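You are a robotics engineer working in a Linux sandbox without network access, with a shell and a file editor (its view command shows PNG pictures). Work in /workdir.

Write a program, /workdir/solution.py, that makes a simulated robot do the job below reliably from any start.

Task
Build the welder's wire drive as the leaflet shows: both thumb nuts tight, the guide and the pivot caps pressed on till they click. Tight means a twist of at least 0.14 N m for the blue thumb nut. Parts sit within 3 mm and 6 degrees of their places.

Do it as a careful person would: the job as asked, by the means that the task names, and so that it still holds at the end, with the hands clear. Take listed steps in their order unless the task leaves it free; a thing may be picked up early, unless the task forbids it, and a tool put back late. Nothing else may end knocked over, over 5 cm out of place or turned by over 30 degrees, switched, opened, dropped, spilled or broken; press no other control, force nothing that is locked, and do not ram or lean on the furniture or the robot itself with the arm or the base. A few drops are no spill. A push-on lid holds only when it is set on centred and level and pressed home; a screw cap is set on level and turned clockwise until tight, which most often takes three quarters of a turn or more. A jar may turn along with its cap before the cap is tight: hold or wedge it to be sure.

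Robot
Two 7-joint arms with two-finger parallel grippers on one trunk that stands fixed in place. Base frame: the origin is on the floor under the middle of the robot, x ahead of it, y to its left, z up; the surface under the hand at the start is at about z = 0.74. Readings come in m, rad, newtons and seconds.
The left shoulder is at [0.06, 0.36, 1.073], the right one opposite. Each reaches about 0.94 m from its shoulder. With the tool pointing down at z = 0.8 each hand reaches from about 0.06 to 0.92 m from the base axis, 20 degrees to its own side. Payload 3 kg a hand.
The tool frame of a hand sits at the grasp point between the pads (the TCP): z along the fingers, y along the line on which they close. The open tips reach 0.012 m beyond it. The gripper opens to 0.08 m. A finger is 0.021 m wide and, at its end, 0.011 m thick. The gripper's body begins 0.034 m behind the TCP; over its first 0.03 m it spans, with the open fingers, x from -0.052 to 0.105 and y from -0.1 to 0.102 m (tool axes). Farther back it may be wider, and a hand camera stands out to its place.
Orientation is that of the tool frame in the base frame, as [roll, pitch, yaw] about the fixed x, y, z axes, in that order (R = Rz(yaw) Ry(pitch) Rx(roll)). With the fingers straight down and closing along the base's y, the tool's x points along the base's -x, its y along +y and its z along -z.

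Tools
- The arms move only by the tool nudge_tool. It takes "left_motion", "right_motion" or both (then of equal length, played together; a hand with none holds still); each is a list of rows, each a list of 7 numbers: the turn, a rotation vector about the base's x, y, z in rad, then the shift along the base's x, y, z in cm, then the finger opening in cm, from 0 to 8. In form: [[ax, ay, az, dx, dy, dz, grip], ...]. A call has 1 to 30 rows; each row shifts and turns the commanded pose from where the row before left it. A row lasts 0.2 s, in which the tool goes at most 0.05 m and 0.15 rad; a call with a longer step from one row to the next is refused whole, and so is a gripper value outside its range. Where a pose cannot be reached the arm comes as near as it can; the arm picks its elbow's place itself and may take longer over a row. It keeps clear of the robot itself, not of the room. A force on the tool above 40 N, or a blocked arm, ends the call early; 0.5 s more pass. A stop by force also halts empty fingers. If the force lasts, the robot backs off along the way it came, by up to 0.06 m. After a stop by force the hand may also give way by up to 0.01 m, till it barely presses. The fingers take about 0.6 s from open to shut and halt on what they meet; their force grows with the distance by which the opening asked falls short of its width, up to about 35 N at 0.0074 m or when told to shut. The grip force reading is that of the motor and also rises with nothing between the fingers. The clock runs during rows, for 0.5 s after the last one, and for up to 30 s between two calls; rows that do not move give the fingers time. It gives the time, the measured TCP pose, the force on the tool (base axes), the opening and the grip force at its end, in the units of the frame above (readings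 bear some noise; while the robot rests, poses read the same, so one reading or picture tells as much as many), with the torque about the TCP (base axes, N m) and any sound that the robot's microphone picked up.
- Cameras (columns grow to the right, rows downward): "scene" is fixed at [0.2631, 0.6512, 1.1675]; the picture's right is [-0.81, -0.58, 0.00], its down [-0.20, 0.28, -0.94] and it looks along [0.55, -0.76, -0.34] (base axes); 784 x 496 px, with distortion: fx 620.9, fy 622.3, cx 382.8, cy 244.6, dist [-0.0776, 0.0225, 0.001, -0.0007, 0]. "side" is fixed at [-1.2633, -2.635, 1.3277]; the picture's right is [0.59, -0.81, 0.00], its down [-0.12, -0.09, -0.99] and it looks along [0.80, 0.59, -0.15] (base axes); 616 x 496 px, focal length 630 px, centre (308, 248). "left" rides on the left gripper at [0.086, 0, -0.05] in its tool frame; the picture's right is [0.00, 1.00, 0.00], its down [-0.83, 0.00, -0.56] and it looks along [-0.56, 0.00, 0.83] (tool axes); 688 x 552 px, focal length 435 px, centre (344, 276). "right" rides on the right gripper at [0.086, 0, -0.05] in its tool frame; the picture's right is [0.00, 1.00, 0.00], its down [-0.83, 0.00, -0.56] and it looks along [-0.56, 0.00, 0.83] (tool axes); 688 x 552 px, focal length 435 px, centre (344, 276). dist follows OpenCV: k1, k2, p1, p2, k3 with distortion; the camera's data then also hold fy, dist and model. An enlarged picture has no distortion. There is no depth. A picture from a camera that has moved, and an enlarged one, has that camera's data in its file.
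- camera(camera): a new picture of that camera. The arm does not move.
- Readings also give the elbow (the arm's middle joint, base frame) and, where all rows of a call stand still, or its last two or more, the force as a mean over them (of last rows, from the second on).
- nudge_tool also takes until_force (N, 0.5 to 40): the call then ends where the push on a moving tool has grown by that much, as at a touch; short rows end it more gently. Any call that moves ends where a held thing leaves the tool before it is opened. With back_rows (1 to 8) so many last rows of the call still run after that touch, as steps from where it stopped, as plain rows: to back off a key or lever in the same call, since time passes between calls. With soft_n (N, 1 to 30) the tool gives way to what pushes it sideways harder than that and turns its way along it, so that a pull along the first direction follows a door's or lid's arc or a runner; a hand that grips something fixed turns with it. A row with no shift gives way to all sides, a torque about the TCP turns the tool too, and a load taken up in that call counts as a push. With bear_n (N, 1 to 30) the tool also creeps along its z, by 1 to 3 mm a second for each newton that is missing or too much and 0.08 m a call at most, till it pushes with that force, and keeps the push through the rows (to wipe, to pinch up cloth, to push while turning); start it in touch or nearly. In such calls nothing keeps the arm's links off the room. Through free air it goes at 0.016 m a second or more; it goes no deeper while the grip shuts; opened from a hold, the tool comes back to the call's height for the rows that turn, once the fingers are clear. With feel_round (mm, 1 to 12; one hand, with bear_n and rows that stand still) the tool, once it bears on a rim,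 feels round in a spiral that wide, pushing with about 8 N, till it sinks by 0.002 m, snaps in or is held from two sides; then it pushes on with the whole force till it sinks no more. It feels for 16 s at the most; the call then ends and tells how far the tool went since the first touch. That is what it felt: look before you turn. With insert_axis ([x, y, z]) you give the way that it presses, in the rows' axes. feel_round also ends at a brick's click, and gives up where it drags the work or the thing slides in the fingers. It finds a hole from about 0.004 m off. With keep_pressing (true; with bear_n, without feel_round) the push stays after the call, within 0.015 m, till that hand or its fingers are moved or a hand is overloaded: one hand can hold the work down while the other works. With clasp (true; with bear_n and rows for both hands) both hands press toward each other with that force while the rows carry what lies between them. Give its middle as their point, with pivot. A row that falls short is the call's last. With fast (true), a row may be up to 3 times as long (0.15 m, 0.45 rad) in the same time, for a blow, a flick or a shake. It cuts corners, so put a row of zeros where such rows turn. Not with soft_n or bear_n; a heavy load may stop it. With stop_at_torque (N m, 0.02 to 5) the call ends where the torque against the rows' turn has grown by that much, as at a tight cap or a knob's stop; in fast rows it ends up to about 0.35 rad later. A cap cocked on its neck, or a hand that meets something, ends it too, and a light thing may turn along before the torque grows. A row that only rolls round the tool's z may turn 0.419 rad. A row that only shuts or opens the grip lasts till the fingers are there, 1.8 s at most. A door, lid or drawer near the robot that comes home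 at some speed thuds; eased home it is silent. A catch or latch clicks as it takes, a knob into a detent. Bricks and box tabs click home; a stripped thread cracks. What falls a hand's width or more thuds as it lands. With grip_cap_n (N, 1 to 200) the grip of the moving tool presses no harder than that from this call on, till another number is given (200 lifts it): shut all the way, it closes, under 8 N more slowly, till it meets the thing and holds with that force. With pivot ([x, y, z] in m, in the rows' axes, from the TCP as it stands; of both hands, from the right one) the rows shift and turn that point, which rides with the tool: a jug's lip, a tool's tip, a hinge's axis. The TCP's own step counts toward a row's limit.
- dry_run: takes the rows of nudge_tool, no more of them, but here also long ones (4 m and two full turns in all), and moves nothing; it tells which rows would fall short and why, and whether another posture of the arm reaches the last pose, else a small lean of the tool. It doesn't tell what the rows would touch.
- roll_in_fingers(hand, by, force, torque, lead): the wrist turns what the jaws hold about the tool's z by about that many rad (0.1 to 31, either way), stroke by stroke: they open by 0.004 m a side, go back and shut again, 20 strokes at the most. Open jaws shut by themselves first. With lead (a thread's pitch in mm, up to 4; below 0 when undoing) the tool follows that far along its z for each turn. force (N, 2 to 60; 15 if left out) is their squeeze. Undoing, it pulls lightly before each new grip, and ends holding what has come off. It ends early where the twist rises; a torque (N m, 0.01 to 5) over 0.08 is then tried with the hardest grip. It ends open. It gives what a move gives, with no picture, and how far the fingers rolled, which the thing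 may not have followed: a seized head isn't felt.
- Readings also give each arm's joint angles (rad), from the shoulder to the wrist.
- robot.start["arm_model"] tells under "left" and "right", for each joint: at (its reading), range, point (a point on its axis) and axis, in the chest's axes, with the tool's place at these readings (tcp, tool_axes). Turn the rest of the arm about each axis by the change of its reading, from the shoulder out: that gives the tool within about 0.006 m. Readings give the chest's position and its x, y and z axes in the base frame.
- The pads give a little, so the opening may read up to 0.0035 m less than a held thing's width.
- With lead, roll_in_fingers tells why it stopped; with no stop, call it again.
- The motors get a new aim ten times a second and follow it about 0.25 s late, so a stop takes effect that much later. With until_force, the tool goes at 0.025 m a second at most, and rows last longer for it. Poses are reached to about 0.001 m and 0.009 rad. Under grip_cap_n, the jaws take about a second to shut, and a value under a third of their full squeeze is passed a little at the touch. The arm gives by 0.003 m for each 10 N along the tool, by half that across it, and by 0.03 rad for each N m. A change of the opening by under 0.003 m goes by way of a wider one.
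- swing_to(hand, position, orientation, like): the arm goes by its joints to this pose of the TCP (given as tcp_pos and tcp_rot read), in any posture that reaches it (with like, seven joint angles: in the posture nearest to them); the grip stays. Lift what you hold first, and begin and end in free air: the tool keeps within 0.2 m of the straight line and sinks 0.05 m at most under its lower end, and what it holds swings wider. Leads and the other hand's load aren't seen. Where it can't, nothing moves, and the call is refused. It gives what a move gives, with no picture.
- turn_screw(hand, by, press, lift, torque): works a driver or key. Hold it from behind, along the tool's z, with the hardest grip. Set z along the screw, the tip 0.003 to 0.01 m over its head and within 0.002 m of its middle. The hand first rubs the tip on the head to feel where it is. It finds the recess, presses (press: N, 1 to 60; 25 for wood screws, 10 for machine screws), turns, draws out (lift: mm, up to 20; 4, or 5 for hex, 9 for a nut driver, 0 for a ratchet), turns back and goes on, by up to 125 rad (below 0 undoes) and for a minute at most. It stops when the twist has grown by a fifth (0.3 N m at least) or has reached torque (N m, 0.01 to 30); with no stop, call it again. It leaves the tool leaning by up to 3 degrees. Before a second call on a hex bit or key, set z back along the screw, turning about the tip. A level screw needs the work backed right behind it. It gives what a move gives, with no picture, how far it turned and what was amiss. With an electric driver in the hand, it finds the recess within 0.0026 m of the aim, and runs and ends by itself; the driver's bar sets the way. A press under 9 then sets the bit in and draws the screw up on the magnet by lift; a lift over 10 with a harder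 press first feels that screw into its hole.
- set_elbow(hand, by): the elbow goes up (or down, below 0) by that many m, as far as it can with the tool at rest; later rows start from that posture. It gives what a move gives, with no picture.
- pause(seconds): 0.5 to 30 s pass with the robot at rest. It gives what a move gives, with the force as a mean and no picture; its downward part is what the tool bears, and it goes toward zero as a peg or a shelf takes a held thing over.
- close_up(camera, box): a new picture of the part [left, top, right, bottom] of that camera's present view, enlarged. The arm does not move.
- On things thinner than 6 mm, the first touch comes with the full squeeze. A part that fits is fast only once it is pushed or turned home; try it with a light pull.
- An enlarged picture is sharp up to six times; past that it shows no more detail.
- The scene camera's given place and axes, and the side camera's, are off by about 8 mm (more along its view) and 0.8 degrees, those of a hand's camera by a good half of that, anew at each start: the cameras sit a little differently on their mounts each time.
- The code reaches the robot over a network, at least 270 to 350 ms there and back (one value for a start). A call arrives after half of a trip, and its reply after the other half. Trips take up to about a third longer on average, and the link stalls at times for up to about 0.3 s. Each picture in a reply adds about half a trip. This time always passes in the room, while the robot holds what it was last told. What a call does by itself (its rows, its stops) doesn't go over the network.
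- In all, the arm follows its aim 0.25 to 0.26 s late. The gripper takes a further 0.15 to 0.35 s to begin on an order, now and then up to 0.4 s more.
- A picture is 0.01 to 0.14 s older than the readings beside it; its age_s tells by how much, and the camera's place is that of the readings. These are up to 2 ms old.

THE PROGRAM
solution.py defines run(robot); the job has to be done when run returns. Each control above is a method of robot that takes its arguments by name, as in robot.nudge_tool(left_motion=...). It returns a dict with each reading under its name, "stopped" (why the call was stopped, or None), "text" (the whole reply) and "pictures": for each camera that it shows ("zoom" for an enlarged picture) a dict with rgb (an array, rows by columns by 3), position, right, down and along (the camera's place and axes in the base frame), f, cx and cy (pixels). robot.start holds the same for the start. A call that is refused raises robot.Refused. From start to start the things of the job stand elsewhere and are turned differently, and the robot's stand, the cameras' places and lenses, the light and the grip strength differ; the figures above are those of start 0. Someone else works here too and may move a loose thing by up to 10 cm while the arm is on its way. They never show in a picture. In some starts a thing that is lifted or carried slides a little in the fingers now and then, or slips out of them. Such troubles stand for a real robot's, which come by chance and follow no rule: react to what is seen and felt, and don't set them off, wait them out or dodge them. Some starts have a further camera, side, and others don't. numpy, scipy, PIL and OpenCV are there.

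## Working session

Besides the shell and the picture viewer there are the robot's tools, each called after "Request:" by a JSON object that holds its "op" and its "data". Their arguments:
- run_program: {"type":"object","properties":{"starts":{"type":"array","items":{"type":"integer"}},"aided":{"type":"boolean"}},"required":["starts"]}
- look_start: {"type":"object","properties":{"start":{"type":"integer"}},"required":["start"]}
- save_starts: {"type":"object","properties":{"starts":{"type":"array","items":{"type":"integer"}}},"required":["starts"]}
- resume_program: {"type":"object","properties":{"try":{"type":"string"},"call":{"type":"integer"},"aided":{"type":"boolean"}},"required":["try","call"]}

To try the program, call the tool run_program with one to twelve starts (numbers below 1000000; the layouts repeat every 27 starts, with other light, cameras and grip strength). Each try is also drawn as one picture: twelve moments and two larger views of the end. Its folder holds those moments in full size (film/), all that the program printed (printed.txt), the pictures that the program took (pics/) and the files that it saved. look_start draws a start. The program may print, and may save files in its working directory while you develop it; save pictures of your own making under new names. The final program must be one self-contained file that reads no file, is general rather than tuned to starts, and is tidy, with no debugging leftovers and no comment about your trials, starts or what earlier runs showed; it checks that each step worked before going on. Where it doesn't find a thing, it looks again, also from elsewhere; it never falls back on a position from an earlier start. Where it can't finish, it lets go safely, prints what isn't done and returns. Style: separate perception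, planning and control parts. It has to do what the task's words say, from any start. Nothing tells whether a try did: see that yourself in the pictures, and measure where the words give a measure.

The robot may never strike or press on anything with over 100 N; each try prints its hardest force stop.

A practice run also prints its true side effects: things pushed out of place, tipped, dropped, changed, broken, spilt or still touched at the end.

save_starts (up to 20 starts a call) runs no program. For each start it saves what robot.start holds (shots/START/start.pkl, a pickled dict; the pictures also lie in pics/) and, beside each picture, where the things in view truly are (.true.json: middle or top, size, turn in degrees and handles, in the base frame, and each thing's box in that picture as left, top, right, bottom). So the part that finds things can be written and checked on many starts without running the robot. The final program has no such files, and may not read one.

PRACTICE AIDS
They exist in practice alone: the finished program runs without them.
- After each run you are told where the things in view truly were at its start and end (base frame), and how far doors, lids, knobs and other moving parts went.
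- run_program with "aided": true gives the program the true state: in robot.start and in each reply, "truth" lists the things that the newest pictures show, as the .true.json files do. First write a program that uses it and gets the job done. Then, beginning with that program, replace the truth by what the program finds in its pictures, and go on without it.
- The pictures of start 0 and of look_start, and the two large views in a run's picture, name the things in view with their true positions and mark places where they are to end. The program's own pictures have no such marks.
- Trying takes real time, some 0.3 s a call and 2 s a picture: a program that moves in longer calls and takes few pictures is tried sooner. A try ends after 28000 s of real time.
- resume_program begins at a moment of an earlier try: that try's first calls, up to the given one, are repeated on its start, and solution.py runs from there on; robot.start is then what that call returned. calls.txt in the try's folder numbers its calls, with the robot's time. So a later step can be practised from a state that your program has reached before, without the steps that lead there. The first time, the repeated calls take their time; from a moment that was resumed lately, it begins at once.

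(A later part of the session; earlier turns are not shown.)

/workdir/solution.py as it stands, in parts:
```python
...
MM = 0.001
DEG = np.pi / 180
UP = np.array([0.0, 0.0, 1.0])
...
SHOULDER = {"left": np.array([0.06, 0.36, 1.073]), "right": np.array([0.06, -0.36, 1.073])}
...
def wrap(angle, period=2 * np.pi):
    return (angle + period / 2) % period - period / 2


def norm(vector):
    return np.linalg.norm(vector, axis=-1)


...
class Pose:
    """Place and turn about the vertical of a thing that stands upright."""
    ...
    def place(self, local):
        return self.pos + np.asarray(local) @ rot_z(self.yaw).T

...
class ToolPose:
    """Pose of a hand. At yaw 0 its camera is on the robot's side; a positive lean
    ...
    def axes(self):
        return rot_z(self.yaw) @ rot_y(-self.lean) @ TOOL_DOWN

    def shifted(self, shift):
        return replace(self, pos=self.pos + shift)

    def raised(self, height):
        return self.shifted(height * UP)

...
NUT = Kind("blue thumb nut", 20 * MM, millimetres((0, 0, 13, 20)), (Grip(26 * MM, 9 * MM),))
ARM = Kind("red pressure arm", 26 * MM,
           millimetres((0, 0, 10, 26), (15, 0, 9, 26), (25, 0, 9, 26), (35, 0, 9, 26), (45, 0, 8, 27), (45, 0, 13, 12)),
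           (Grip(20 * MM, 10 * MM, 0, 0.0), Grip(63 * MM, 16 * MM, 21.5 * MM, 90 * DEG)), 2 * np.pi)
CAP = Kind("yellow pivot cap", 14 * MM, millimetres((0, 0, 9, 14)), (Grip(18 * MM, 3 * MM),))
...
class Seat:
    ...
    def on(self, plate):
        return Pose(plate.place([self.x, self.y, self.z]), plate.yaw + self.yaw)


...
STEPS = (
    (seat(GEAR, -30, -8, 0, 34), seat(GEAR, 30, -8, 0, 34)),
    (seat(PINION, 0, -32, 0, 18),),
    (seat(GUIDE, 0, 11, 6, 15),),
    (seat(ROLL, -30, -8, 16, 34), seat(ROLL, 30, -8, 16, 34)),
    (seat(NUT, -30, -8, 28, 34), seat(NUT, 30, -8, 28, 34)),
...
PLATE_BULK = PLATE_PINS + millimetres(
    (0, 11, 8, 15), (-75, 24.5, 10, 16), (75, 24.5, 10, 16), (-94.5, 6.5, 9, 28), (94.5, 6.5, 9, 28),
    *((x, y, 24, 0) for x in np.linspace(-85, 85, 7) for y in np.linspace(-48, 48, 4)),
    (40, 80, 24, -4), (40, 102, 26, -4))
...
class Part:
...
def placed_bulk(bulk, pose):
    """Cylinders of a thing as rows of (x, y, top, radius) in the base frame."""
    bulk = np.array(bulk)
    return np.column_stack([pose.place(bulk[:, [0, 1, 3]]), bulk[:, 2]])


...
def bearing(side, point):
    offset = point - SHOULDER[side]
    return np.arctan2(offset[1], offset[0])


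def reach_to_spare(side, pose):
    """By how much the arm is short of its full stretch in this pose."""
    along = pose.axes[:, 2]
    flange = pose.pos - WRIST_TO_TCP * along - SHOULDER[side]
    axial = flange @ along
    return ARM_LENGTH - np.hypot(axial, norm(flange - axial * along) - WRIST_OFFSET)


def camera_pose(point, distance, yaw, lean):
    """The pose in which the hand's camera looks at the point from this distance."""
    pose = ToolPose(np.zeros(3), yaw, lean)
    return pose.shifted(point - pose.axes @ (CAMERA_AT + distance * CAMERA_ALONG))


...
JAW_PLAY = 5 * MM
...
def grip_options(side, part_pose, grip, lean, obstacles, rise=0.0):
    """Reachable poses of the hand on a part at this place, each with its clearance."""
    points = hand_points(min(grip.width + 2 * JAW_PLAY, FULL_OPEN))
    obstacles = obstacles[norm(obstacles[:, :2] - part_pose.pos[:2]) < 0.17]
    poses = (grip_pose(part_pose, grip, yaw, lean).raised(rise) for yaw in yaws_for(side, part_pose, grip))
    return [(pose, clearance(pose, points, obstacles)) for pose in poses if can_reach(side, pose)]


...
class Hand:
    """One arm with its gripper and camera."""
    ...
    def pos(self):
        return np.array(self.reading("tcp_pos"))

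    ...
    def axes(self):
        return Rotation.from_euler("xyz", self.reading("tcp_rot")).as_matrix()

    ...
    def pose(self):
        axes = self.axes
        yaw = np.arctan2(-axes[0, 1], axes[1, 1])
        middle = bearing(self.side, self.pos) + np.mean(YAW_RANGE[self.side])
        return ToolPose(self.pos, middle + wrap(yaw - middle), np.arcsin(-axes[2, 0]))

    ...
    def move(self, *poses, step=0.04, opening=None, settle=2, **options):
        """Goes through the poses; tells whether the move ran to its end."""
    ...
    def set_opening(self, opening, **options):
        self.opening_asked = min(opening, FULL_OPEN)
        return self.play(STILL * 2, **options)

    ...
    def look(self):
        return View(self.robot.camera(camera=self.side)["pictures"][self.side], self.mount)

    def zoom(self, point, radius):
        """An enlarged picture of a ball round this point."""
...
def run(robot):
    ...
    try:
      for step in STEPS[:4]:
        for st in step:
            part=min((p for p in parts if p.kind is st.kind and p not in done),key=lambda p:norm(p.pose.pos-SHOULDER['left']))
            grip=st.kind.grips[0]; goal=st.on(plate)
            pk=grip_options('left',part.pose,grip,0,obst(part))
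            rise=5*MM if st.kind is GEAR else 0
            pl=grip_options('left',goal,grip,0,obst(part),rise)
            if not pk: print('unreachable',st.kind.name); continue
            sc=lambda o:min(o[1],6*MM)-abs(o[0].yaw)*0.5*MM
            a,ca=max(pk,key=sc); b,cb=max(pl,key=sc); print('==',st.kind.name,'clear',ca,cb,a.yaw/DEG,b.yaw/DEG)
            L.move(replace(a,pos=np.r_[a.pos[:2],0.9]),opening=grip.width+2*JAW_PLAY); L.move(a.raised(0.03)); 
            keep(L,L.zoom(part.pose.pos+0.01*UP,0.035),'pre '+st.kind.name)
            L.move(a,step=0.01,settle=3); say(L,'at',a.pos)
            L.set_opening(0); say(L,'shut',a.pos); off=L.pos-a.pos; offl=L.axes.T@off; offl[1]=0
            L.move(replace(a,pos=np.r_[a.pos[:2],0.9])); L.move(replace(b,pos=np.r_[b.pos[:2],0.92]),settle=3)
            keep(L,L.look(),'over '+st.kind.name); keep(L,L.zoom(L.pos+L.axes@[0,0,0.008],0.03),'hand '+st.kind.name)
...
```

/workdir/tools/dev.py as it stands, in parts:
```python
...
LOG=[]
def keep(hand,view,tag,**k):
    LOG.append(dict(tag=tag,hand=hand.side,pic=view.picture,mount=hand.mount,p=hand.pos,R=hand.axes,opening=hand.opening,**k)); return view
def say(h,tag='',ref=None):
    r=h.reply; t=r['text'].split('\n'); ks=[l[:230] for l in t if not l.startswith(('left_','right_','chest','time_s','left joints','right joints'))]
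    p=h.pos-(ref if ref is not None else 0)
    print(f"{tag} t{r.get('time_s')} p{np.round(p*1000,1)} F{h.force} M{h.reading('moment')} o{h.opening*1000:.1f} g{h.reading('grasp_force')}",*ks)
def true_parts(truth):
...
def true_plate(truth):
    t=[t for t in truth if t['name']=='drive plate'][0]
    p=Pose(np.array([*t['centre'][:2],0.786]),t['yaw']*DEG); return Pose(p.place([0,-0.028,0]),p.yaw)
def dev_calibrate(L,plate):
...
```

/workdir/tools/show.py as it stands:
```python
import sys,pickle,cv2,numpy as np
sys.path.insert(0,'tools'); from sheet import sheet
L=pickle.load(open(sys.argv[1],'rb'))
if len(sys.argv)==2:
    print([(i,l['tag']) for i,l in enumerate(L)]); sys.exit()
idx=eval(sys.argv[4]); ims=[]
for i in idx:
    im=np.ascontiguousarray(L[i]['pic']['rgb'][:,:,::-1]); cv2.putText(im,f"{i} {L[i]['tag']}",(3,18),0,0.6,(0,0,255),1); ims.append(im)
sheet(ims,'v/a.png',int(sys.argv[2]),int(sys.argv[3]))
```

Request:
{"op": "run_program", "data": {"starts": [9], "aided": true}}

```text
start 9: the program ran to its end; ended at 213 s after 105 calls; force stops 0; side effects: none; picture: runs/008_start9/film.png
truly, at the start (base frame, m): drive plate middle [0.654, 0.286, 0.787], turned -78.0 degrees; brass pinion middle [0.608, 0.005, 0.77], turned -53.0 degrees; black roll gear middle [0.6, 0.092, 0.768], turned -102.0 degrees; silver feed roll middle [0.624, -0.095, 0.766], turned -87.0 degrees; red pressure arm middle [0.797, 0.081, 0.773], turned -87.0 degrees; black roll gear middle [0.699, 0.084, 0.768], turned -87.0 degrees; silver feed roll middle [0.684, -0.101, 0.766], turned 10.0 degrees; red pressure arm middle [0.799, -0.067, 0.773], turned 96.0 degrees; blue thumb nut middle [0.694, 0.024, 0.77], turned 10.0 degrees; yellow pivot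 cap middle [0.724, -0.036, 0.767], turned -170.0 degrees; blue thumb nut middle [0.782, 0.005, 0.77], turned -38.0 degrees; yellow pivot cap middle [0.757, -0.098, 0.767], turned -87.0 degrees; white wire guide middle [0.735, 0.035, 0.774], turned -63.0 degrees; drive parts board middle [0.709, -0.001, 0.75], turned -87.0 degrees
truly, at the end (base frame, m): drive plate middle [0.654, 0.286, 0.787], turned -78.0 degrees; brass pinion middle [0.594, 0.274, 0.796], turned -37.0 degrees; black roll gear middle [0.612, 0.308, 0.794], turned -20.0 degrees; silver feed roll middle [0.611, 0.308, 0.808], turned -166.0 degrees; red pressure arm middle [0.797, 0.081, 0.773], turned -87.0 degrees; black roll gear middle [0.624, 0.249, 0.794], turned -116.0 degrees; silver feed roll middle [0.624, 0.249, 0.808], turned -67.0 degrees; red pressure arm middle [0.799, -0.067, 0.773], turned 96.0 degrees; blue thumb nut middle [0.694, 0.024, 0.77], turned 10.0 degrees; yellow pivot cap middle [0.724, -0.036, 0.767], turned -170.0 degrees; blue thumb nut middle [0.782, 0.005, 0.77], turned -38.0 degrees; yellow pivot cap middle [0.757, -0.098, 0.767], turned -87.0 degrees; white wire guide middle [0.636, 0.283, 0.807], turned -79.0 degrees; drive parts board middle [0.709, -0.001, 0.75], turned -87.0 degrees; drive leaflet middle [1.02, 0.162, 0.873], turned -88.0 degrees
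changed by as much as was asked; the commanded pose now lies on the row's line, as far along as the tool got
feel t113.2 p[ 1.7 -0.2 -1.7] F[ 1.  -0.7  0.6] M[0.01, 0.05, 0.0] o16.7 g29.9 the left tool went since the first touch: [0.0005, 0.0002, -0.0114] stopped in row 5 (left hand): it sank and bears again, or is held from two sides; the commanded pose is now the measured one
open t114.8 p[ 1.6 -0.2 -1.6] F[0.  0.1 0. ] M[0.05, 0.01, -0.02] o27.7 g0.0
== white wire guide clear 0.0030000000000000027 0.004500000000000049 -63.0 -78.40473030375965
at t124.8 p[-0.1 -0.5 -0.2] F[-0.7  0.1  0.4] M[-0.01, -0.02, 0.03] o24.8 g0.0
shut t126.5 p[-0.1 -0.5 -0.2] F[0.9 0.2 0. ] M[0.02, 0.0, -0.01] o14.2 g30.1
hover t134.3 p[-0.1 -0.3 13.3] F[0.6 0.3 0.1] M[-0.02, 0.0, 0.04] o14.2 g30.1
down t137.2 p[ 1.  -0.2 -0.3] F[ 2.3  0.7 -2.2] M[-0.1, 0.0, 0.02] o14.2 g29.8 heard: snap stopped in row 6 (left hand): the force on the tool changed by as much as was asked; the commanded pose now lies on the row's line, as far along as the tool got
feel t155.9 p[ 1.1 -1.1  0.4] F[-0.2  0.7  2.2] M[0.02, 0.02, -0.02] o14.2 g29.8 the left tool went since the first touch: [0.0003, -0.0008, 0.0006] heard: pop stopped in row 5 (left hand): it sank and bears again, or is held from two sides; the commanded pose is now the measured one
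open t157.6 p[ 1.1 -1.1 -0.7] F[ 0.  -0.3 -0.4] M[-0.01, 0.01, 0.01] o25.1 g0.0
== silver feed roll clear 0.028000000000000025 0.008000000000000007 0.0 -80.0
at t167.9 p[0.4 0.  0.6] F[ 0.4  0.1 -0.1] M[0.0, -0.04, -0.02] o46.1 g0.1
shut t170.0 p[ 0.4 -0.1  0.8] F[ 1.  -0.6  0.1] M[0.03, 0.0, 0.04] o35.1 g30.1
hover t178.9 p[ 0.4  0.6 21. ] F[ 0.3 -0.1 -1.2] M[0.06, 0.01, 0.0] o35.1 g29.7
down t181.8 p[0.7 0.2 0.2] F[ 2.2 -0.7  2.6] M[0.0, -0.01, 0.01] o35.1 g30.2
open t183.9 p[0.9 0.3 0.2] F[-0.2 -0.7  0. ] M[0.01, -0.02, -0.02] o46.1 g0.0
== silver feed roll clear 0.026640566774393457 0.006670349133568469 0.0 -80.0
at t194.0 p[ 0.2  0.5 -0.1] F[-0.1 -0.3  0.8] M[-0.01, 0.05, 0.02] o46.1 g0.1
shut t196.1 p[ 0.1  0.4 -0.1] F[-0.8  0.8  0.2] M[0.02, 0.02, -0.04] o34.4 g29.6
hover t205.0 p[-0.6 -0.2 22.5] F[ 0.4 -0.5 -1.1] M[0.0, 0.0, 0.0] o34.4 g29.6
down t208.5 p[ 1.3 -0.6  0.3] F[ 2.9 -1.8 -0.5] M[0.01, 0.05, 0.01] o34.2 g29.1 stopped in row 9 (left hand): the force on the tool changed by as much as was asked; the commanded pose now lies on the row's line, as far along as the tool got
open t210.7 p[ 0.1 -0.4  0.3] F[0.3 0.2 0. ] M[0.0, 0.0, 0.01] o46.2 g0.1
```

```bash
cd /workdir; d=$(ls -d runs/*|tail -1); echo $d; head -32 $d/printed.txt | cut -c1-330;  python3 tools/show.py $d/log.pkl
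```

```text
runs/008_start9
no match
mount [ 2.84 -2.27 10.33] [-0.28  0.19  0.35] plate [624.12 280.46 785.74] -78.40473030375965 rms 0.14788265324184172 [4, 3, 4, 4, 3]
== black roll gear clear 0.01661215612867527 0.00649999999999995 10.0 90.0
at t39.5 p[ 0.2 -0.1 -0.1] F[-0.2 -0.2 -0.6] M[0.01, -0.02, -0.01] o58.1 g0.0
shut t41.6 p[ 0.3  0.  -0.1] F[ 0.6  0.4 -0.1] M[0.02, 0.02, 0.0] o46.4 g29.5
hover t50.3 p[ 1.5 -0.3 38.3] F[-0.1  0.3 -1. ] M[0.03, 0.0, 0.0] o46.4 g29.7
down t54.1 p[ 1.1 -0.4  5.1] F[ 3.1 -0.2  1.1] M[0.0, -0.02, 0.0] o46.4 g29.7
open t55.7 p[-0.3  0.2  4. ] F[ 1.  -0.7 -0.1] M[-0.01, 0.01, -0.03] o57.9 g0.1
== black roll gear clear 0.01144431737336686 0.005284796632145301 -40.0 -70.0
at t67.3 p[ 0.  -0.4  0.7] F[ 0.8 -0.5 -0.2] M[0.01, 0.02, 0.0] o57.9 g0.0
shut t69.8 p[ 0.1 -0.3  0.9] F[-0.4 -0.4 -0.6] M[-0.01, 0.01, -0.01] o46.4 g30.2
hover t77.4 p[-0.2 -0.6 38.5] F[ 0.2  1.  -1.1] M[0.05, -0.02, -0.01] o46.4 g30.4
down t81.2 p[ 1.5 -0.1  5.2] F[ 3.9 -0.2  0.6] M[0.02, 0.0, 0.01] o46.4 g29.8
open t82.8 p[0.1 0.2 4.1] F[ 0.3 -0.4 -0.1] M[0.03, 0.02, -0.01] o57.7 g0.0
== brass pinion clear 0.038000000000000034 0.0020000000000000018 0.0 10.0
at t92.8 p[-0.2 -0.2 -0.3] F[-0.1 -0.4 -0.5] M[-0.01, 0.01, -0.02] o27.7 g0.1
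shut t94.4 p[-0.2 -0.2 -0.2] F[ 0.3  0.  -0.4] M[0.01, 0.0, -0.01] o17.2 g30.4
hover t102.3 p[ 0.2  0.1 21.1] F[ 0.  -0.3 -0.1] M[0.02, -0.02, 0.0] o17.2 g30.5
down t105.0 p[ 1.3 -0.4  9.9] F[ 1.9 -3.3 -1.1] M[-0.07, -0.03, 0.01] o16.8 g30.4 stopped in row 7 (left hand): the force on the tool changed by as much as was asked; the commanded pose now lies on the row's line, as far along as the tool got
feel t113.2 p[ 1.7 -0.2 -1.7] F[ 1.  -0.7  0.6] M[0.01, 0.05, 0.0] o16.7 g29.9 the left tool went since the first touch: [0.0005, 0.0002, -0.0114] stopped in row 5 (left hand): it sank and bears again, or is held from two sides; the commanded pose is now the measured one
open t114.8 p[ 1.6 -0.2 -1.6] F[0.  0.1 0. ] M[0.05, 0.01, -0.02] o27.7 g0.0
== white wire guide clear 0.0030000000000000027 0.004500000000000049 -63.0 -78.40473030375965
at t124.8 p[-0.1 -0.5 -0.2] F[-0.7  0.1  0.4] M[-0.01, -0.02, 0.03] o24.8 g0.0
shut t126.5 p[-0.1 -0.5 -0.2] F[0.9 0.2 0. ] M[0.02, 0.0, -0.01] o14.2 g30.1
hover t134.3 p[-0.1 -0.3 13.3] F[0.6 0.3 0.1] M[-0.02, 0.0, 0.04] o14.2 g30.1
down t137.2 p[ 1.  -0.2 -0.3] F[ 2.3  0.7 -2.2] M[-0.1, 0.0, 0.02] o14.2 g29.8 heard: snap stopped in row 6 (left hand): the force on the tool changed by as much as was asked; the commanded pose now lies on the row's line, as far along as the tool got
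feel t155.9 p[ 1.1 -1.1  0.4] F[-0.2  0.7  2.2] M[0.02, 0.02, -0.02] o14.2 g29.8 the left tool went since the first touch: [0.0003, -0.0008, 0.0006] heard: pop stopped in row 5 (left hand): it sank and bears again, or is held from two sides; the commanded pose is now the measured one
open t157.6 p[ 1.1 -1.1 -0.7] F[ 0.  -0.3 -0.4] M[-0.01, 0.01, 0.01] o25.1 g0.0
== silver feed roll clear 0.028000000000000025 0.008000000000000007 0.0 -80.0
at t167.9 p[0.4 0.  0.6] F[ 0.4  0.1 -0.1] M[0.0, -0.04, -0.02] o46.1 g0.1
shut t170.0 p[ 0.4 -0.1  0.8] F[ 1.  -0.6  0.1] M[0.03, 0.0, 0.04] o35.1 g30.1
hover t178.9 p[ 0.4  0.6 21. ] F[ 0.3 -0.1 -1.2] M[0.06, 0.01, 0.0] o35.1 g29.7
[(0, 'cal'), (1, 'cal'), (2, 'cal'), (3, 'cal'), (4, 'cal'), (5, 'cal'), (6, 'pre black roll gear'), (7, 'over black roll gear'), (8, 'hand black roll gear'), (9, 'hover black roll gear'), (10, 'after black roll gear'), (11, 'pre black roll gear'), (12, 'over black roll gear'), (13, 'hand black roll gear'), (14, 'hover black roll gear'), (15, 'after black roll gear'), (16, 'pre brass pinion'), (17, 'over brass pinion'), (18, 'hand brass pinion'), (19, 'hover brass pinion'), (20, 'after brass pinion'), (21, 'pre white wire guide'), (22, 'over white wire guide'), (23, 'hand white wire guide'), (24, 'hover white wire guide'), (25, 'after white wire guide'), (26, 'pre silver feed roll'), (27, 'over silver feed roll'), (28, 'hand silver feed roll'), (29, 'hover silver feed roll'), (30, 'after silver feed roll'), (31, 'pre silver feed roll'), (32, 'over silver feed roll'), (33, 'hand silver feed roll'), (34, 'hover silver feed roll'), (35, 'after silver feed roll')]
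```

```bash
cd /workdir; python3 tools/show.py runs/008_start9/log.pkl 4 480 "[7,8,9,15,17,18,19,20,22,23,24,25,27,28,29,35]"
```

```text
(no output)
```

View /workdir/v/a.png

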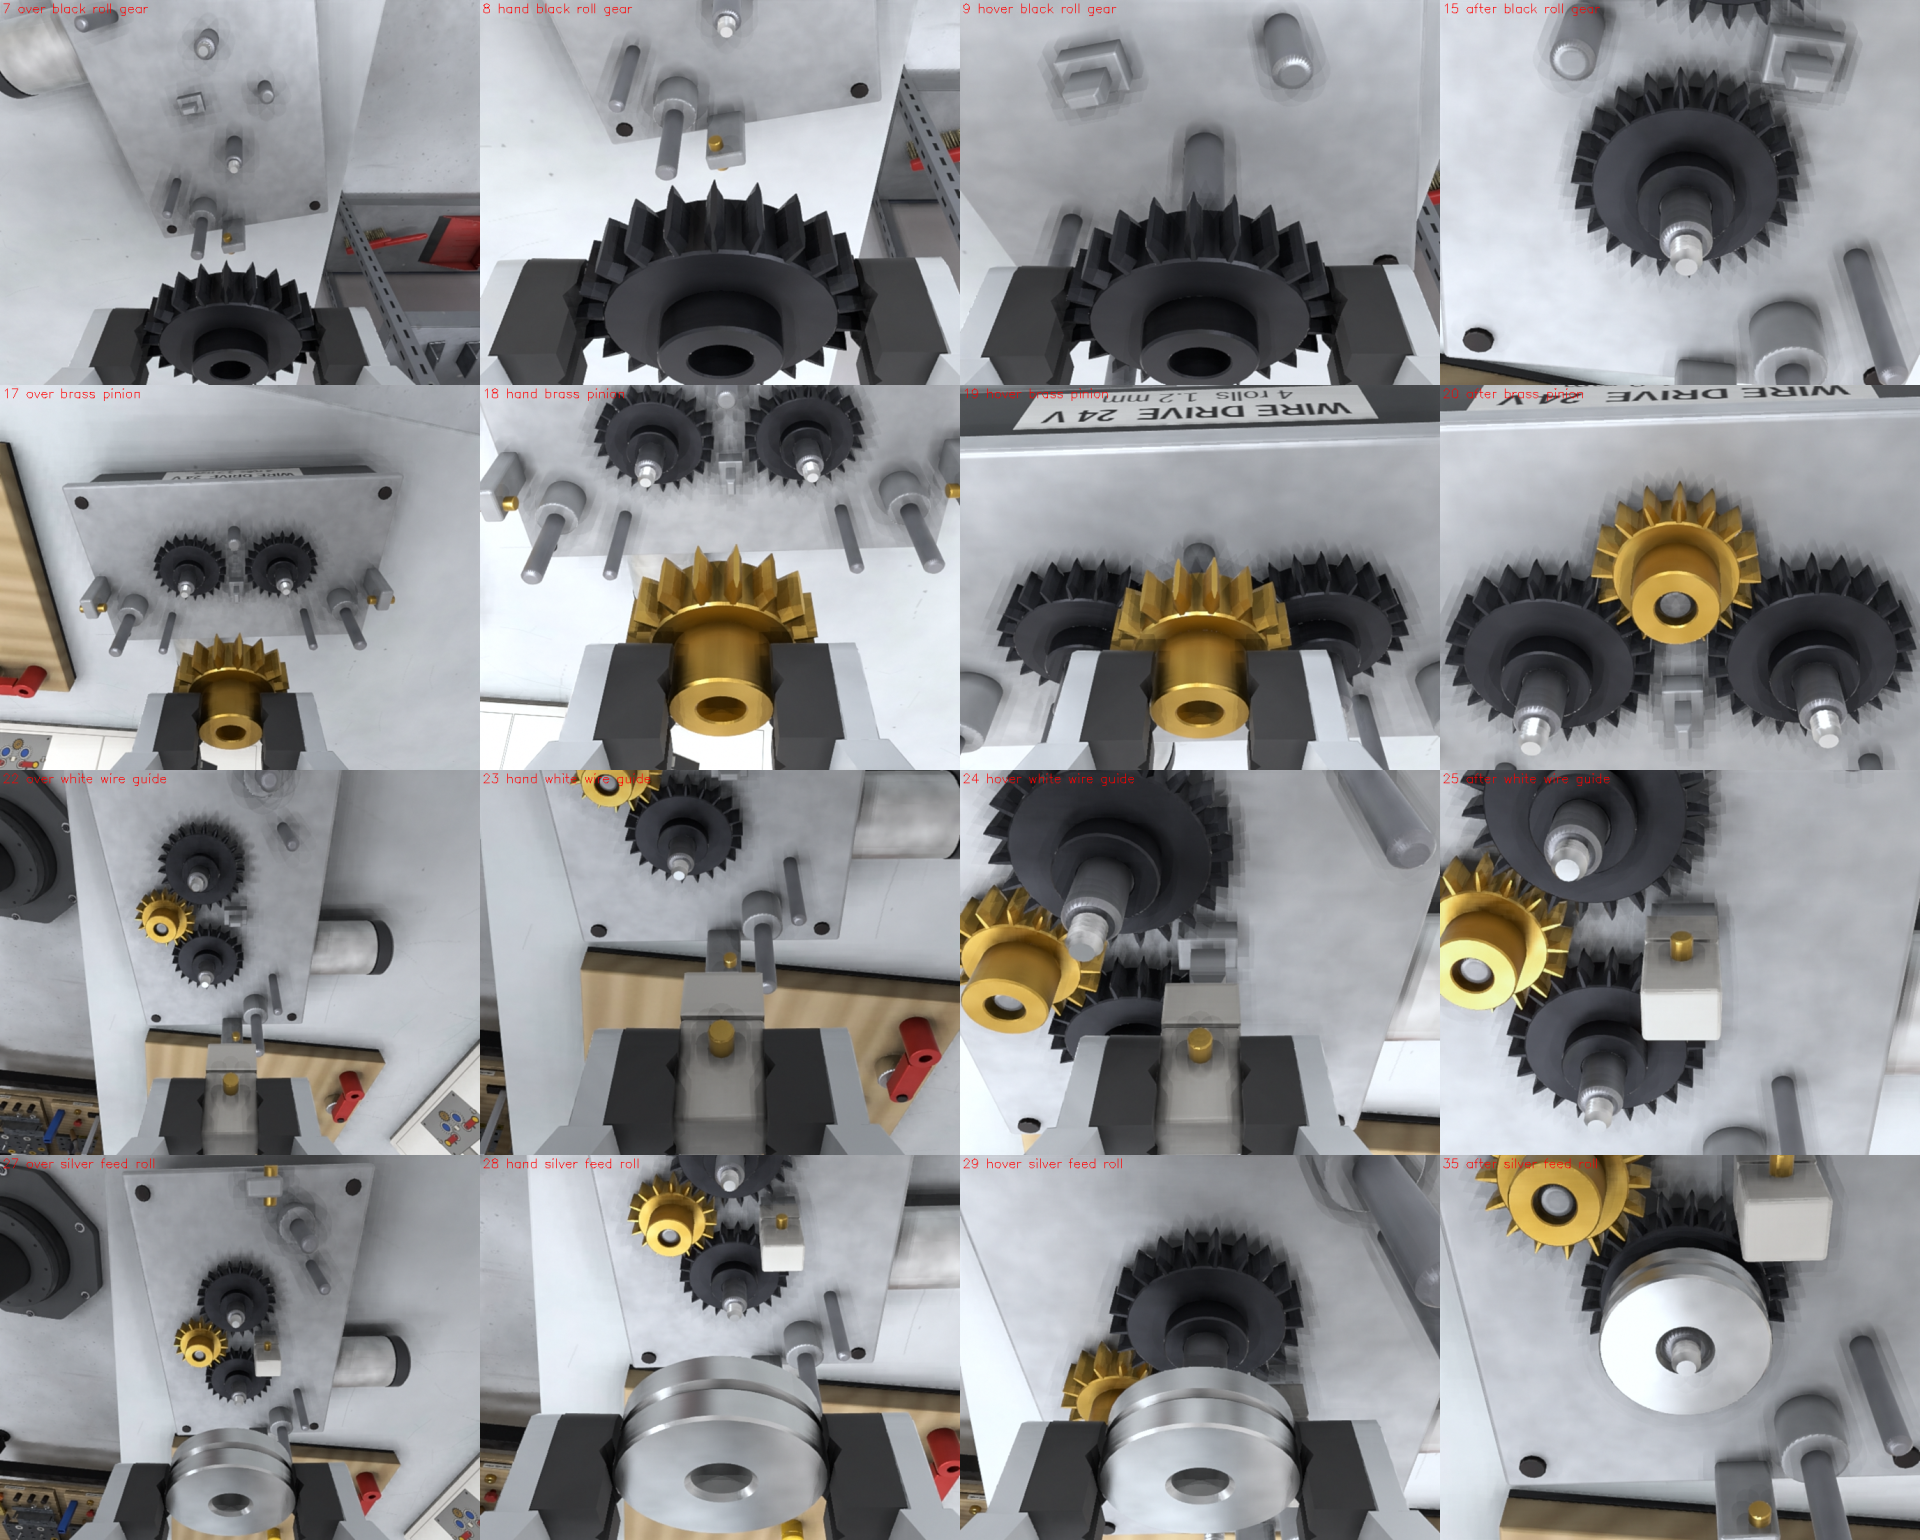

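```bash
cd /workdir; tail -3 runs/008_start9/calls.txt; cat >> tools/dev.py <<'E'
def resume_fix(robot):
    if 'left_tcp_pos' not in robot.start: robot.start.update(robot.pause(seconds=0.5))
    robot.start['pictures']={h:dict(rgb=np.zeros((552,688,3)),f=434.6,cx=344,cy=276) for h in('left','right')}
E
cat > /tmp/e.py <<'E'
def run(robot):
    resume_fix(robot)
    L=Hand(robot,'left'); R=Hand(robot,'right'); L.mount=np.r_[np.array([2.84,-2.27,10.33])*MM,np.array([-0.28,0.19,0.35])*DEG]
    plate=Pose(np.array([624.12,280.46,785.74])*MM,-78.405*DEG)
    P=lambda k,x,y,a=0:Part(k,Pose(np.array([x,y,0.76]),a*DEG))
    arm=P(ARM,0.797,0.081,-87); arm.pose=Pose(arm.pose.place([-0.024,0,0]),arm.pose.yaw)
    parts=[Part(st.kind,st.on(plate)) for step in STEPS[:4] for st in step]
    loose=[P(NUT,0.694,0.024),P(NUT,0.782,0.005),arm,P(CAP,0.724,-0.036)]; parts+=loose
    def obst(skip): return np.vstack([placed_bulk(PLATE_BULK,plate)]+[placed_bulk(p.kind.bulk,p.pose) for p in parts if p is not skip])
    L.move(L.pose.raised(0.03))
    try:
        for part,st in ((loose[0],STEPS[4][0]),(loose[2],STEPS[5][0]),(loose[3],STEPS[6][0])):
            grip=st.kind.grips[0]; goal=st.on(plate)
            pk=grip_options('left',part.pose,grip,0,obst(part)); pl=grip_options('left',goal,grip,0,obst(part))
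            if not pk: print('unreachable',st.kind.name); continue
            sc=lambda o:min(o[1],6*MM)-abs(o[0].yaw)*0.5*MM
            a,ca=max(pk,key=sc)
            if st.kind is ARM: pl=[o for o in pl if abs(wrap(o[0].yaw-goal.yaw-a.yaw+part.pose.yaw))<0.1]
            b,cb=max(pl,key=sc); print('==',st.kind.name,'clear',ca,cb,a.yaw/DEG,b.yaw/DEG)
            L.move(replace(a,pos=np.r_[a.pos[:2],0.9]),opening=grip.width+2*JAW_PLAY); L.move(a.raised(0.03)); 
            keep(L,L.zoom(part.pose.pos+0.01*UP,0.045),'pre '+st.kind.name)
            L.move(a,step=0.01,settle=3)
            L.set_opening(0); say(L,'shut',a.pos); off=L.pos-a.pos; offl=L.axes.T@off; offl[1]=0
            L.move(replace(a,pos=np.r_[a.pos[:2],0.9])); L.move(replace(b,pos=np.r_[b.pos[:2],0.92]),settle=3)
            keep(L,L.look(),'over '+st.kind.name); keep(L,L.zoom(L.pos+L.axes@[0,0,0.008],0.03),'hand '+st.kind.name)
            b=b.shifted(b.axes@offl); seatp=b.pos
            L.move(b.raised(st.pin_top-st.z+4*MM),settle=3); say(L,'hover',seatp)
            L.move(b.raised(-2*MM),step=0.003,until_force=5,settle=0); say(L,'down',seatp)
            keep(L,L.zoom(L.pos+L.axes@[0,0,0.015],0.035),'down '+st.kind.name)
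            if st.kind is NUT:
                for k in range(6):
                    L.reply=robot.roll_in_fingers(hand='left',by=6.28,force=15,torque=0.2,lead=1.0); L.aim_pos,L.aim_axes=L.pos,L.axes; say(L,'roll',seatp); print(L.reply['text'][-0:].split('\n')[0][:400] if 0 else '',L.pose.yaw/DEG)
                    keep(L,L.zoom(goal.pos+0.01*UP,0.03),'roll')
                    if 'twist' in L.reply['text'] and 'no ' not in L.reply['text']: break
                print({k:v for k,v in L.reply.items() if not k.startswith(('left_','right_','chest','text','truth'))})
            if st.kind is CAP:
                for k in range(3):
                    L.move(b.raised(-5*MM),step=0.002,until_force=10+10*k,settle=0); say(L,'push',seatp)
                    if 'heard' in L.reply['text']: break
            L.set_opening(grip.width+2*JAW_PLAY); say(L,'open',seatp)
            L.move(L.pose.raised(0.07)); keep(L,L.zoom(goal.pos+0.01*UP,0.05),'after '+st.kind.name)
            part.pose=goal
    finally:
        pickle.dump(LOG,open('log.pkl','wb'))
E
cat src/*.py tools/dev.py /tmp/e.py > solution.py
```

```text
103 210.7 s nudge_tool
104 212.4 s nudge_tool
105 212.8 s close_up
```

Request:
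{"op": "resume_program", "data": {"try": "runs/008_start9", "call": 104}}

```text
start 9: the program ran to its end; ended at 444 s after 60 calls; force stops 1, the hardest at 40 N; side effects: none; picture: runs/009_start9/film.png
truly, at the start (base frame, m): drive plate middle [0.654, 0.286, 0.787], turned -78.0 degrees; brass pinion middle [0.608, 0.005, 0.77], turned -53.0 degrees; black roll gear middle [0.6, 0.092, 0.768], turned -102.0 degrees; silver feed roll middle [0.624, -0.095, 0.766], turned -87.0 degrees; red pressure arm middle [0.797, 0.081, 0.773], turned -87.0 degrees; black roll gear middle [0.699, 0.084, 0.768], turned -87.0 degrees; silver feed roll middle [0.684, -0.101, 0.766], turned 10.0 degrees; red pressure arm middle [0.799, -0.067, 0.773], turned 96.0 degrees; blue thumb nut middle [0.694, 0.024, 0.77], turned 10.0 degrees; yellow pivot cap middle [0.724, -0.036, 0.767], turned -170.0 degrees; blue thumb nut middle [0.782, 0.005, 0.77], turned -38.0 degrees; yellow pivot cap middle [0.757, -0.098, 0.767], turned -87.0 degrees; white wire guide middle [0.735, 0.035, 0.774], turned -63.0 degrees; drive parts board middle [0.709, -0.001, 0.75], turned -87.0 degrees
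truly, at the end (base frame, m): drive plate middle [0.654, 0.286, 0.787], turned -78.0 degrees; brass pinion middle [0.608, 0.005, 0.77], turned -53.0 degrees; black roll gear middle [0.611, 0.308, 0.794], turned -23.0 degrees; silver feed roll middle [0.625, -0.096, 0.766], turned -86.0 degrees; red pressure arm middle [0.638, 0.335, 0.815], turned -79.0 degrees; black roll gear middle [0.624, 0.249, 0.794], turned -115.0 degrees; silver feed roll middle [0.684, -0.101, 0.766], turned 10.0 degrees; red pressure arm middle [0.799, -0.067, 0.773], turned 96.0 degrees; blue thumb nut middle [0.611, 0.308, 0.824], turned 41.0 degrees; yellow pivot cap middle [0.634, 0.359, 0.833], turned 111.0 degrees; blue thumb nut middle [0.782, 0.005, 0.77], turned -38.0 degrees; yellow pivot cap middle [0.757, -0.098, 0.767], turned -87.0 degrees; white wire guide middle [0.636, 0.283, 0.806], turned -78.0 degrees; drive parts board middle [0.709, -0.001, 0.75], turned -87.0 degrees; drive leaflet middle [1.02, 0.162, 0.873], turned -88.0 degrees
0.1 -0.5 -0.7] M[-0.02, 0.03, 0.01] o39.0 g0.0 stops so far: 1, the hardest at 40 N fingers rolled: 6.283 strokes: 3
 -189.9157775609441
roll t349.3 p[ 0.  -0.1  3.4] F[ 0.2 -0.9 -0.3] M[0.0, -0.01, -0.01] o38.9 g0.0 stops so far: 1, the hardest at 40 N fingers rolled: 6.283 strokes: 3
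 -189.68454443597304
roll t387.3 p[ 0.8 -0.6  4.2] F[ 0.8 -0.3 -0.2] M[0.0, -0.01, -0.01] o39.0 g0.1 stops so far: 1, the hardest at 40 N fingers rolled: 5.69 strokes: 4 stopped: the twist at the wrist rose to the torque asked for
 -109.69090197201204
{'stopped': 'the twist at the wrist rose to the torque asked for', 'time_s': 387.3, 'stops so far': '1, the hardest at 40 N', 'fingers rolled': 5.69, 'strokes': 4, 'pictures': {}}
open t389.6 p[ 0.8 -0.6  4.2] F[ 1.  -0.3 -0.3] M[0.0, -0.01, -0.02] o36.0 g0.1 stops so far: 1, the hardest at 40 N
== red pressure arm clear 0.03676521302107965 0.0003407708461346526 -87.0 -78.405
shut t400.5 p[ 0.1 -0.6  0.1] F[-0.8 -0.8 -0.7] M[0.02, 0.0, -0.01] o19.5 g30.5 stops so far: 1, the hardest at 40 N
hover t408.2 p[-0.2  0.  36.7] F[-0.3 -0.1 -1.4] M[0.03, 0.02, -0.01] o19.5 g30.6 stops so far: 1, the hardest at 40 N
down t411.9 p[0.3 1.  0.9] F[ 1.1  0.6 -1. ] M[0.02, 0.01, 0.0] o19.5 g30.4 stops so far: 1, the hardest at 40 N stopped in row 13 (left hand): the force on the tool changed by as much as was asked; the commanded pose now lies on the row's line, as far along as the tool got
open t414.1 p[-0.6  0.4  1.3] F[ 0.5 -0.3  0.2] M[-0.01, -0.02, -0.01] o30.2 g0.1 stops so far: 1, the hardest at 40 N
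== yellow pivot cap clear 0.029000000000000026 0.004000000000000007 0.0 -80.0
shut t426.1 p[-0.4 -0.1 -0.3] F[-0.2 -0.5 -0.3] M[-0.06, 0.01, 0.01] o16.9 g30.0 stops so far: 1, the hardest at 40 N
hover t434.6 p[-0.1  0.1 10.9] F[-0.6  0.   0.2] M[0.0, 0.0, 0.0] o16.9 g30.2 stops so far: 1, the hardest at 40 N
down t436.8 p[ 0.  -0.2 -1.2] F[ 0.  -0.8 -0.1] M[-0.02, -0.02, 0.0] o16.9 g29.7 stops so far: 1, the hardest at 40 N stopped in row 5 (left hand): the force on the tool changed by as much as was asked; the commanded pose now lies on the row's line, as far along as the tool got
push t438.6 p[ 1.   0.3 -1.4] F[-1.9  0.2  7.2] M[-0.02, 0.02, 0.0] o16.9 g29.7 stops so far: 1, the hardest at 40 N
push t439.6 p[ 0.5 -0.  -2.4] F[-0.9  2.1  7.3] M[0.05, 0.0, -0.01] o16.9 g30.1 heard: snap stops so far: 1, the hardest at 40 N
open t441.5 p[ 0.5 -0.  -2.4] F[ 0.4 -0.1 -0.6] M[0.03, 0.04, 0.01] o27.7 g0.1 stops so far: 1, the hardest at 40 N
```

```bash
cd /workdir; d=$(ls -d runs/*|tail -1); echo $d; head -22 $d/printed.txt | cut -c1-600;  python3 tools/show.py $d/log.pkl
```

```text
runs/009_start9
== blue thumb nut clear 0.02270567772497542 0.007892162652936243 0.0 -10.0
shut t202.1 p[ 0.2 -0.4  0.5] F[-0.2 -0.1 -0.4] M[-0.02, -0.01, -0.01] o24.4 g29.7 stops so far: 1, the hardest at 40 N
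hover t209.9 p[-0.3  0.6 10.7] F[-0.2  0.2 -0.2] M[-0.01, -0.01, -0.01] o24.4 g29.6 stops so far: 1, the hardest at 40 N
down t211.5 p[0.4 0.1 7.1] F[ 1.4 -0.3 -0.2] M[-0.04, -0.01, -0.02] o24.4 g30.1 stops so far: 1, the hardest at 40 N stopped in row 4 (left hand): the force on the tool changed by as much as was asked; the commanded pose now lies on the row's line, as far along as the tool got
roll t232.2 p[ 1.3 -0.1  6.2] F[0.5 0.3 0.4] M[0.03, 0.0, 0.01] o38.9 g0.1 stops so far: 1, the hardest at 40 N fingers rolled: 6.283 strokes: 3
 -190.19864875332868
roll t261.6 p[ 1.1 -0.1  5.8] F[0.3 0.5 0.5] M[-0.02, 0.0, 0.02] o38.9 g0.0 stops so far: 1, the hardest at 40 N fingers rolled: 6.283 strokes: 3
 -189.85590329582945
roll t290.6 p[ 1.1 -0.3  5.1] F[-0.5  0.5 -0.4] M[0.02, 0.02, 0.01] o38.9 g0.0 stops so far: 1, the hardest at 40 N fingers rolled: 6.283 strokes: 3
 -189.91739015484822
roll t319.8 p[ 0.8 -0.3  4. ] F[ 0.1 -0.5 -0.7] M[-0.02, 0.03, 0.01] o39.0 g0.0 stops so far: 1, the hardest at 40 N fingers rolled: 6.283 strokes: 3
 -189.9157775609441
roll t349.3 p[ 0.  -0.1  3.4] F[ 0.2 -0.9 -0.3] M[0.0, -0.01, -0.01] o38.9 g0.0 stops so far: 1, the hardest at 40 N fingers rolled: 6.283 strokes: 3
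 -189.68454443597304
roll t387.3 p[ 0.8 -0.6  4.2] F[ 0.8 -0.3 -0.2] M[0.0, -0.01, -0.01] o39.0 g0.1 stops so far: 1, the hardest at 40 N fingers rolled: 5.69 strokes: 4 stopped: the twist at the wrist rose to the torque asked for
 -109.69090197201204
{'stopped': 'the twist at the wrist rose to the torque asked for', 'time_s': 387.3, 'stops so far': '1, the hardest at 40 N', 'fingers rolled': 5.69, 'strokes': 4, 'pictures': {}}
open t389.6 p[ 0.8 -0.6  4.2] F[ 1.  -0.3 -0.3] M[0.0, -0.01, -0.02] o36.0 g0.1 stops so far: 1, the hardest at 40 N
== red pressure arm clear 0.03676521302107965 0.0003407708461346526 -87.0 -78.405
shut t400.5 p[ 0.1 -0.6  0.1] F[-0.8 -0.8 -0.7] M[0.02, 0.0, -0.01] o19.5 g30.5 stops so far: 1, the hardest at 40 N
hover t408.2 p[-0.2  0.  36.7] F[-0.3 -0.1 -1.4] M[0.03, 0.02, -0.01] o19.5 g30.6 stops so far: 1, the hardest at 40 N
down t411.9 p[0.3 1.  0.9] F[ 1.1  0.6 -1. ] M[0.02, 0.01, 0.0] o19.5 g30.4 stops so far: 1, the hardest at 40 N stopped in row 13 (left hand): the force on the tool changed by as much as was asked; the commanded pose now lies on the row's line, as far along as the tool got
[(0, 'pre blue thumb nut'), (1, 'over blue thumb nut'), (2, 'hand blue thumb nut'), (3, 'down blue thumb nut'), (4, 'roll'), (5, 'roll'), (6, 'roll'), (7, 'roll'), (8, 'roll'), (9, 'roll'), (10, 'after blue thumb nut'), (11, 'pre red pressure arm'), (12, 'over red pressure arm'), (13, 'hand red pressure arm'), (14, 'down red pressure arm'), (15, 'after red pressure arm'), (16, 'pre yellow pivot cap'), (17, 'over yellow pivot cap'), (18, 'hand yellow pivot cap'), (19, 'down yellow pivot cap'), (20, 'after yellow pivot cap')]
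```

```bash
cd /workdir; python3 tools/show.py runs/009_start9/log.pkl 4 480 "[2,3,4,9,11,12,13,14,15,18,19,20]"
```

```text
(no output)
```

View /workdir/v/a.png

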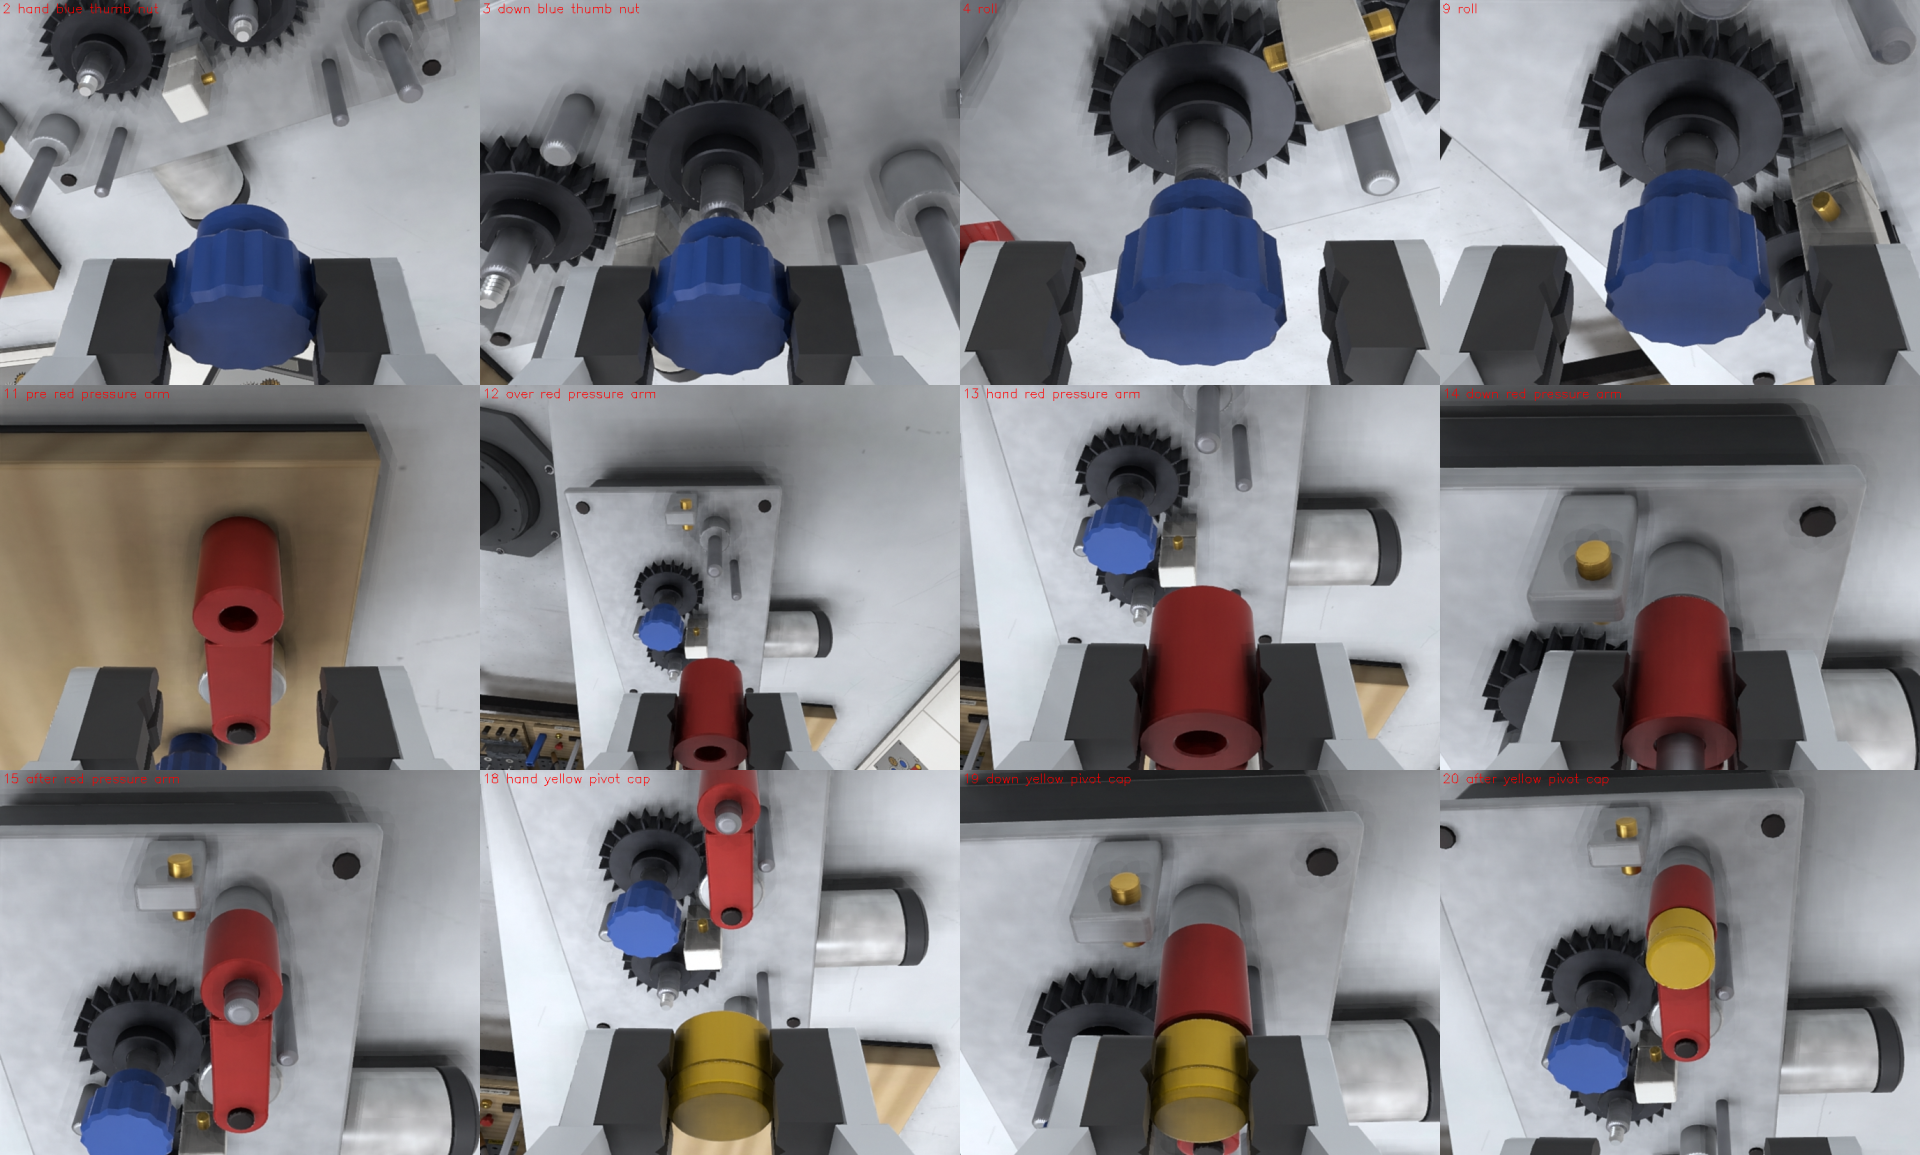

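```bash
cd /workdir; cat > /tmp/e.py <<'E'
def run(robot):
    L=Hand(robot,'left'); R=Hand(robot,'right'); T=robot.start['truth']
    parts=true_parts(T); 
    try:
        plate=dev_calibrate(L,true_plate(T))
        for p in sorted(parts,key=lambda p:norm(p.pose.pos-SHOULDER['left']))[:0]: pass
        L.move(ToolPose(np.array([0.5,0.4,1.0]),-1.5))
        c=np.array([t for t in T if 'board' in t['name']][0]['centre'])+[0,0,0.01]; b=bearing('right',c)
        for yaw,lean,d in [(0,0,0.33),(-70,-10,0.33),(90,-10,0.33),(180,-30,0.33)]:
            pose=camera_pose(c,d,b+yaw*DEG,lean*DEG)
            print(yaw,reach_to_spare('right',pose))
            R.move(pose,settle=4); keep(R,R.look(),'board')
        seen=set()
        for p in parts:
            if p.kind in seen: continue
            seen.add(p.kind); keep(R,R.zoom(p.pose.place([0.022 if p.kind is ARM else 0,0,0.012]),0.045 if p.kind is ARM else 0.035),'z '+p.kind.name,guess=(p.pose.pos,p.pose.yaw))
        LOG[0]['truth']=T; LOG[0]['truth_end']=robot.pause(seconds=0.5)['truth']
    finally:
        pickle.dump(LOG,open('log.pkl','wb'))
E
cat src/*.py tools/dev.py /tmp/e.py > solution.py
```

```text
(no output)
```

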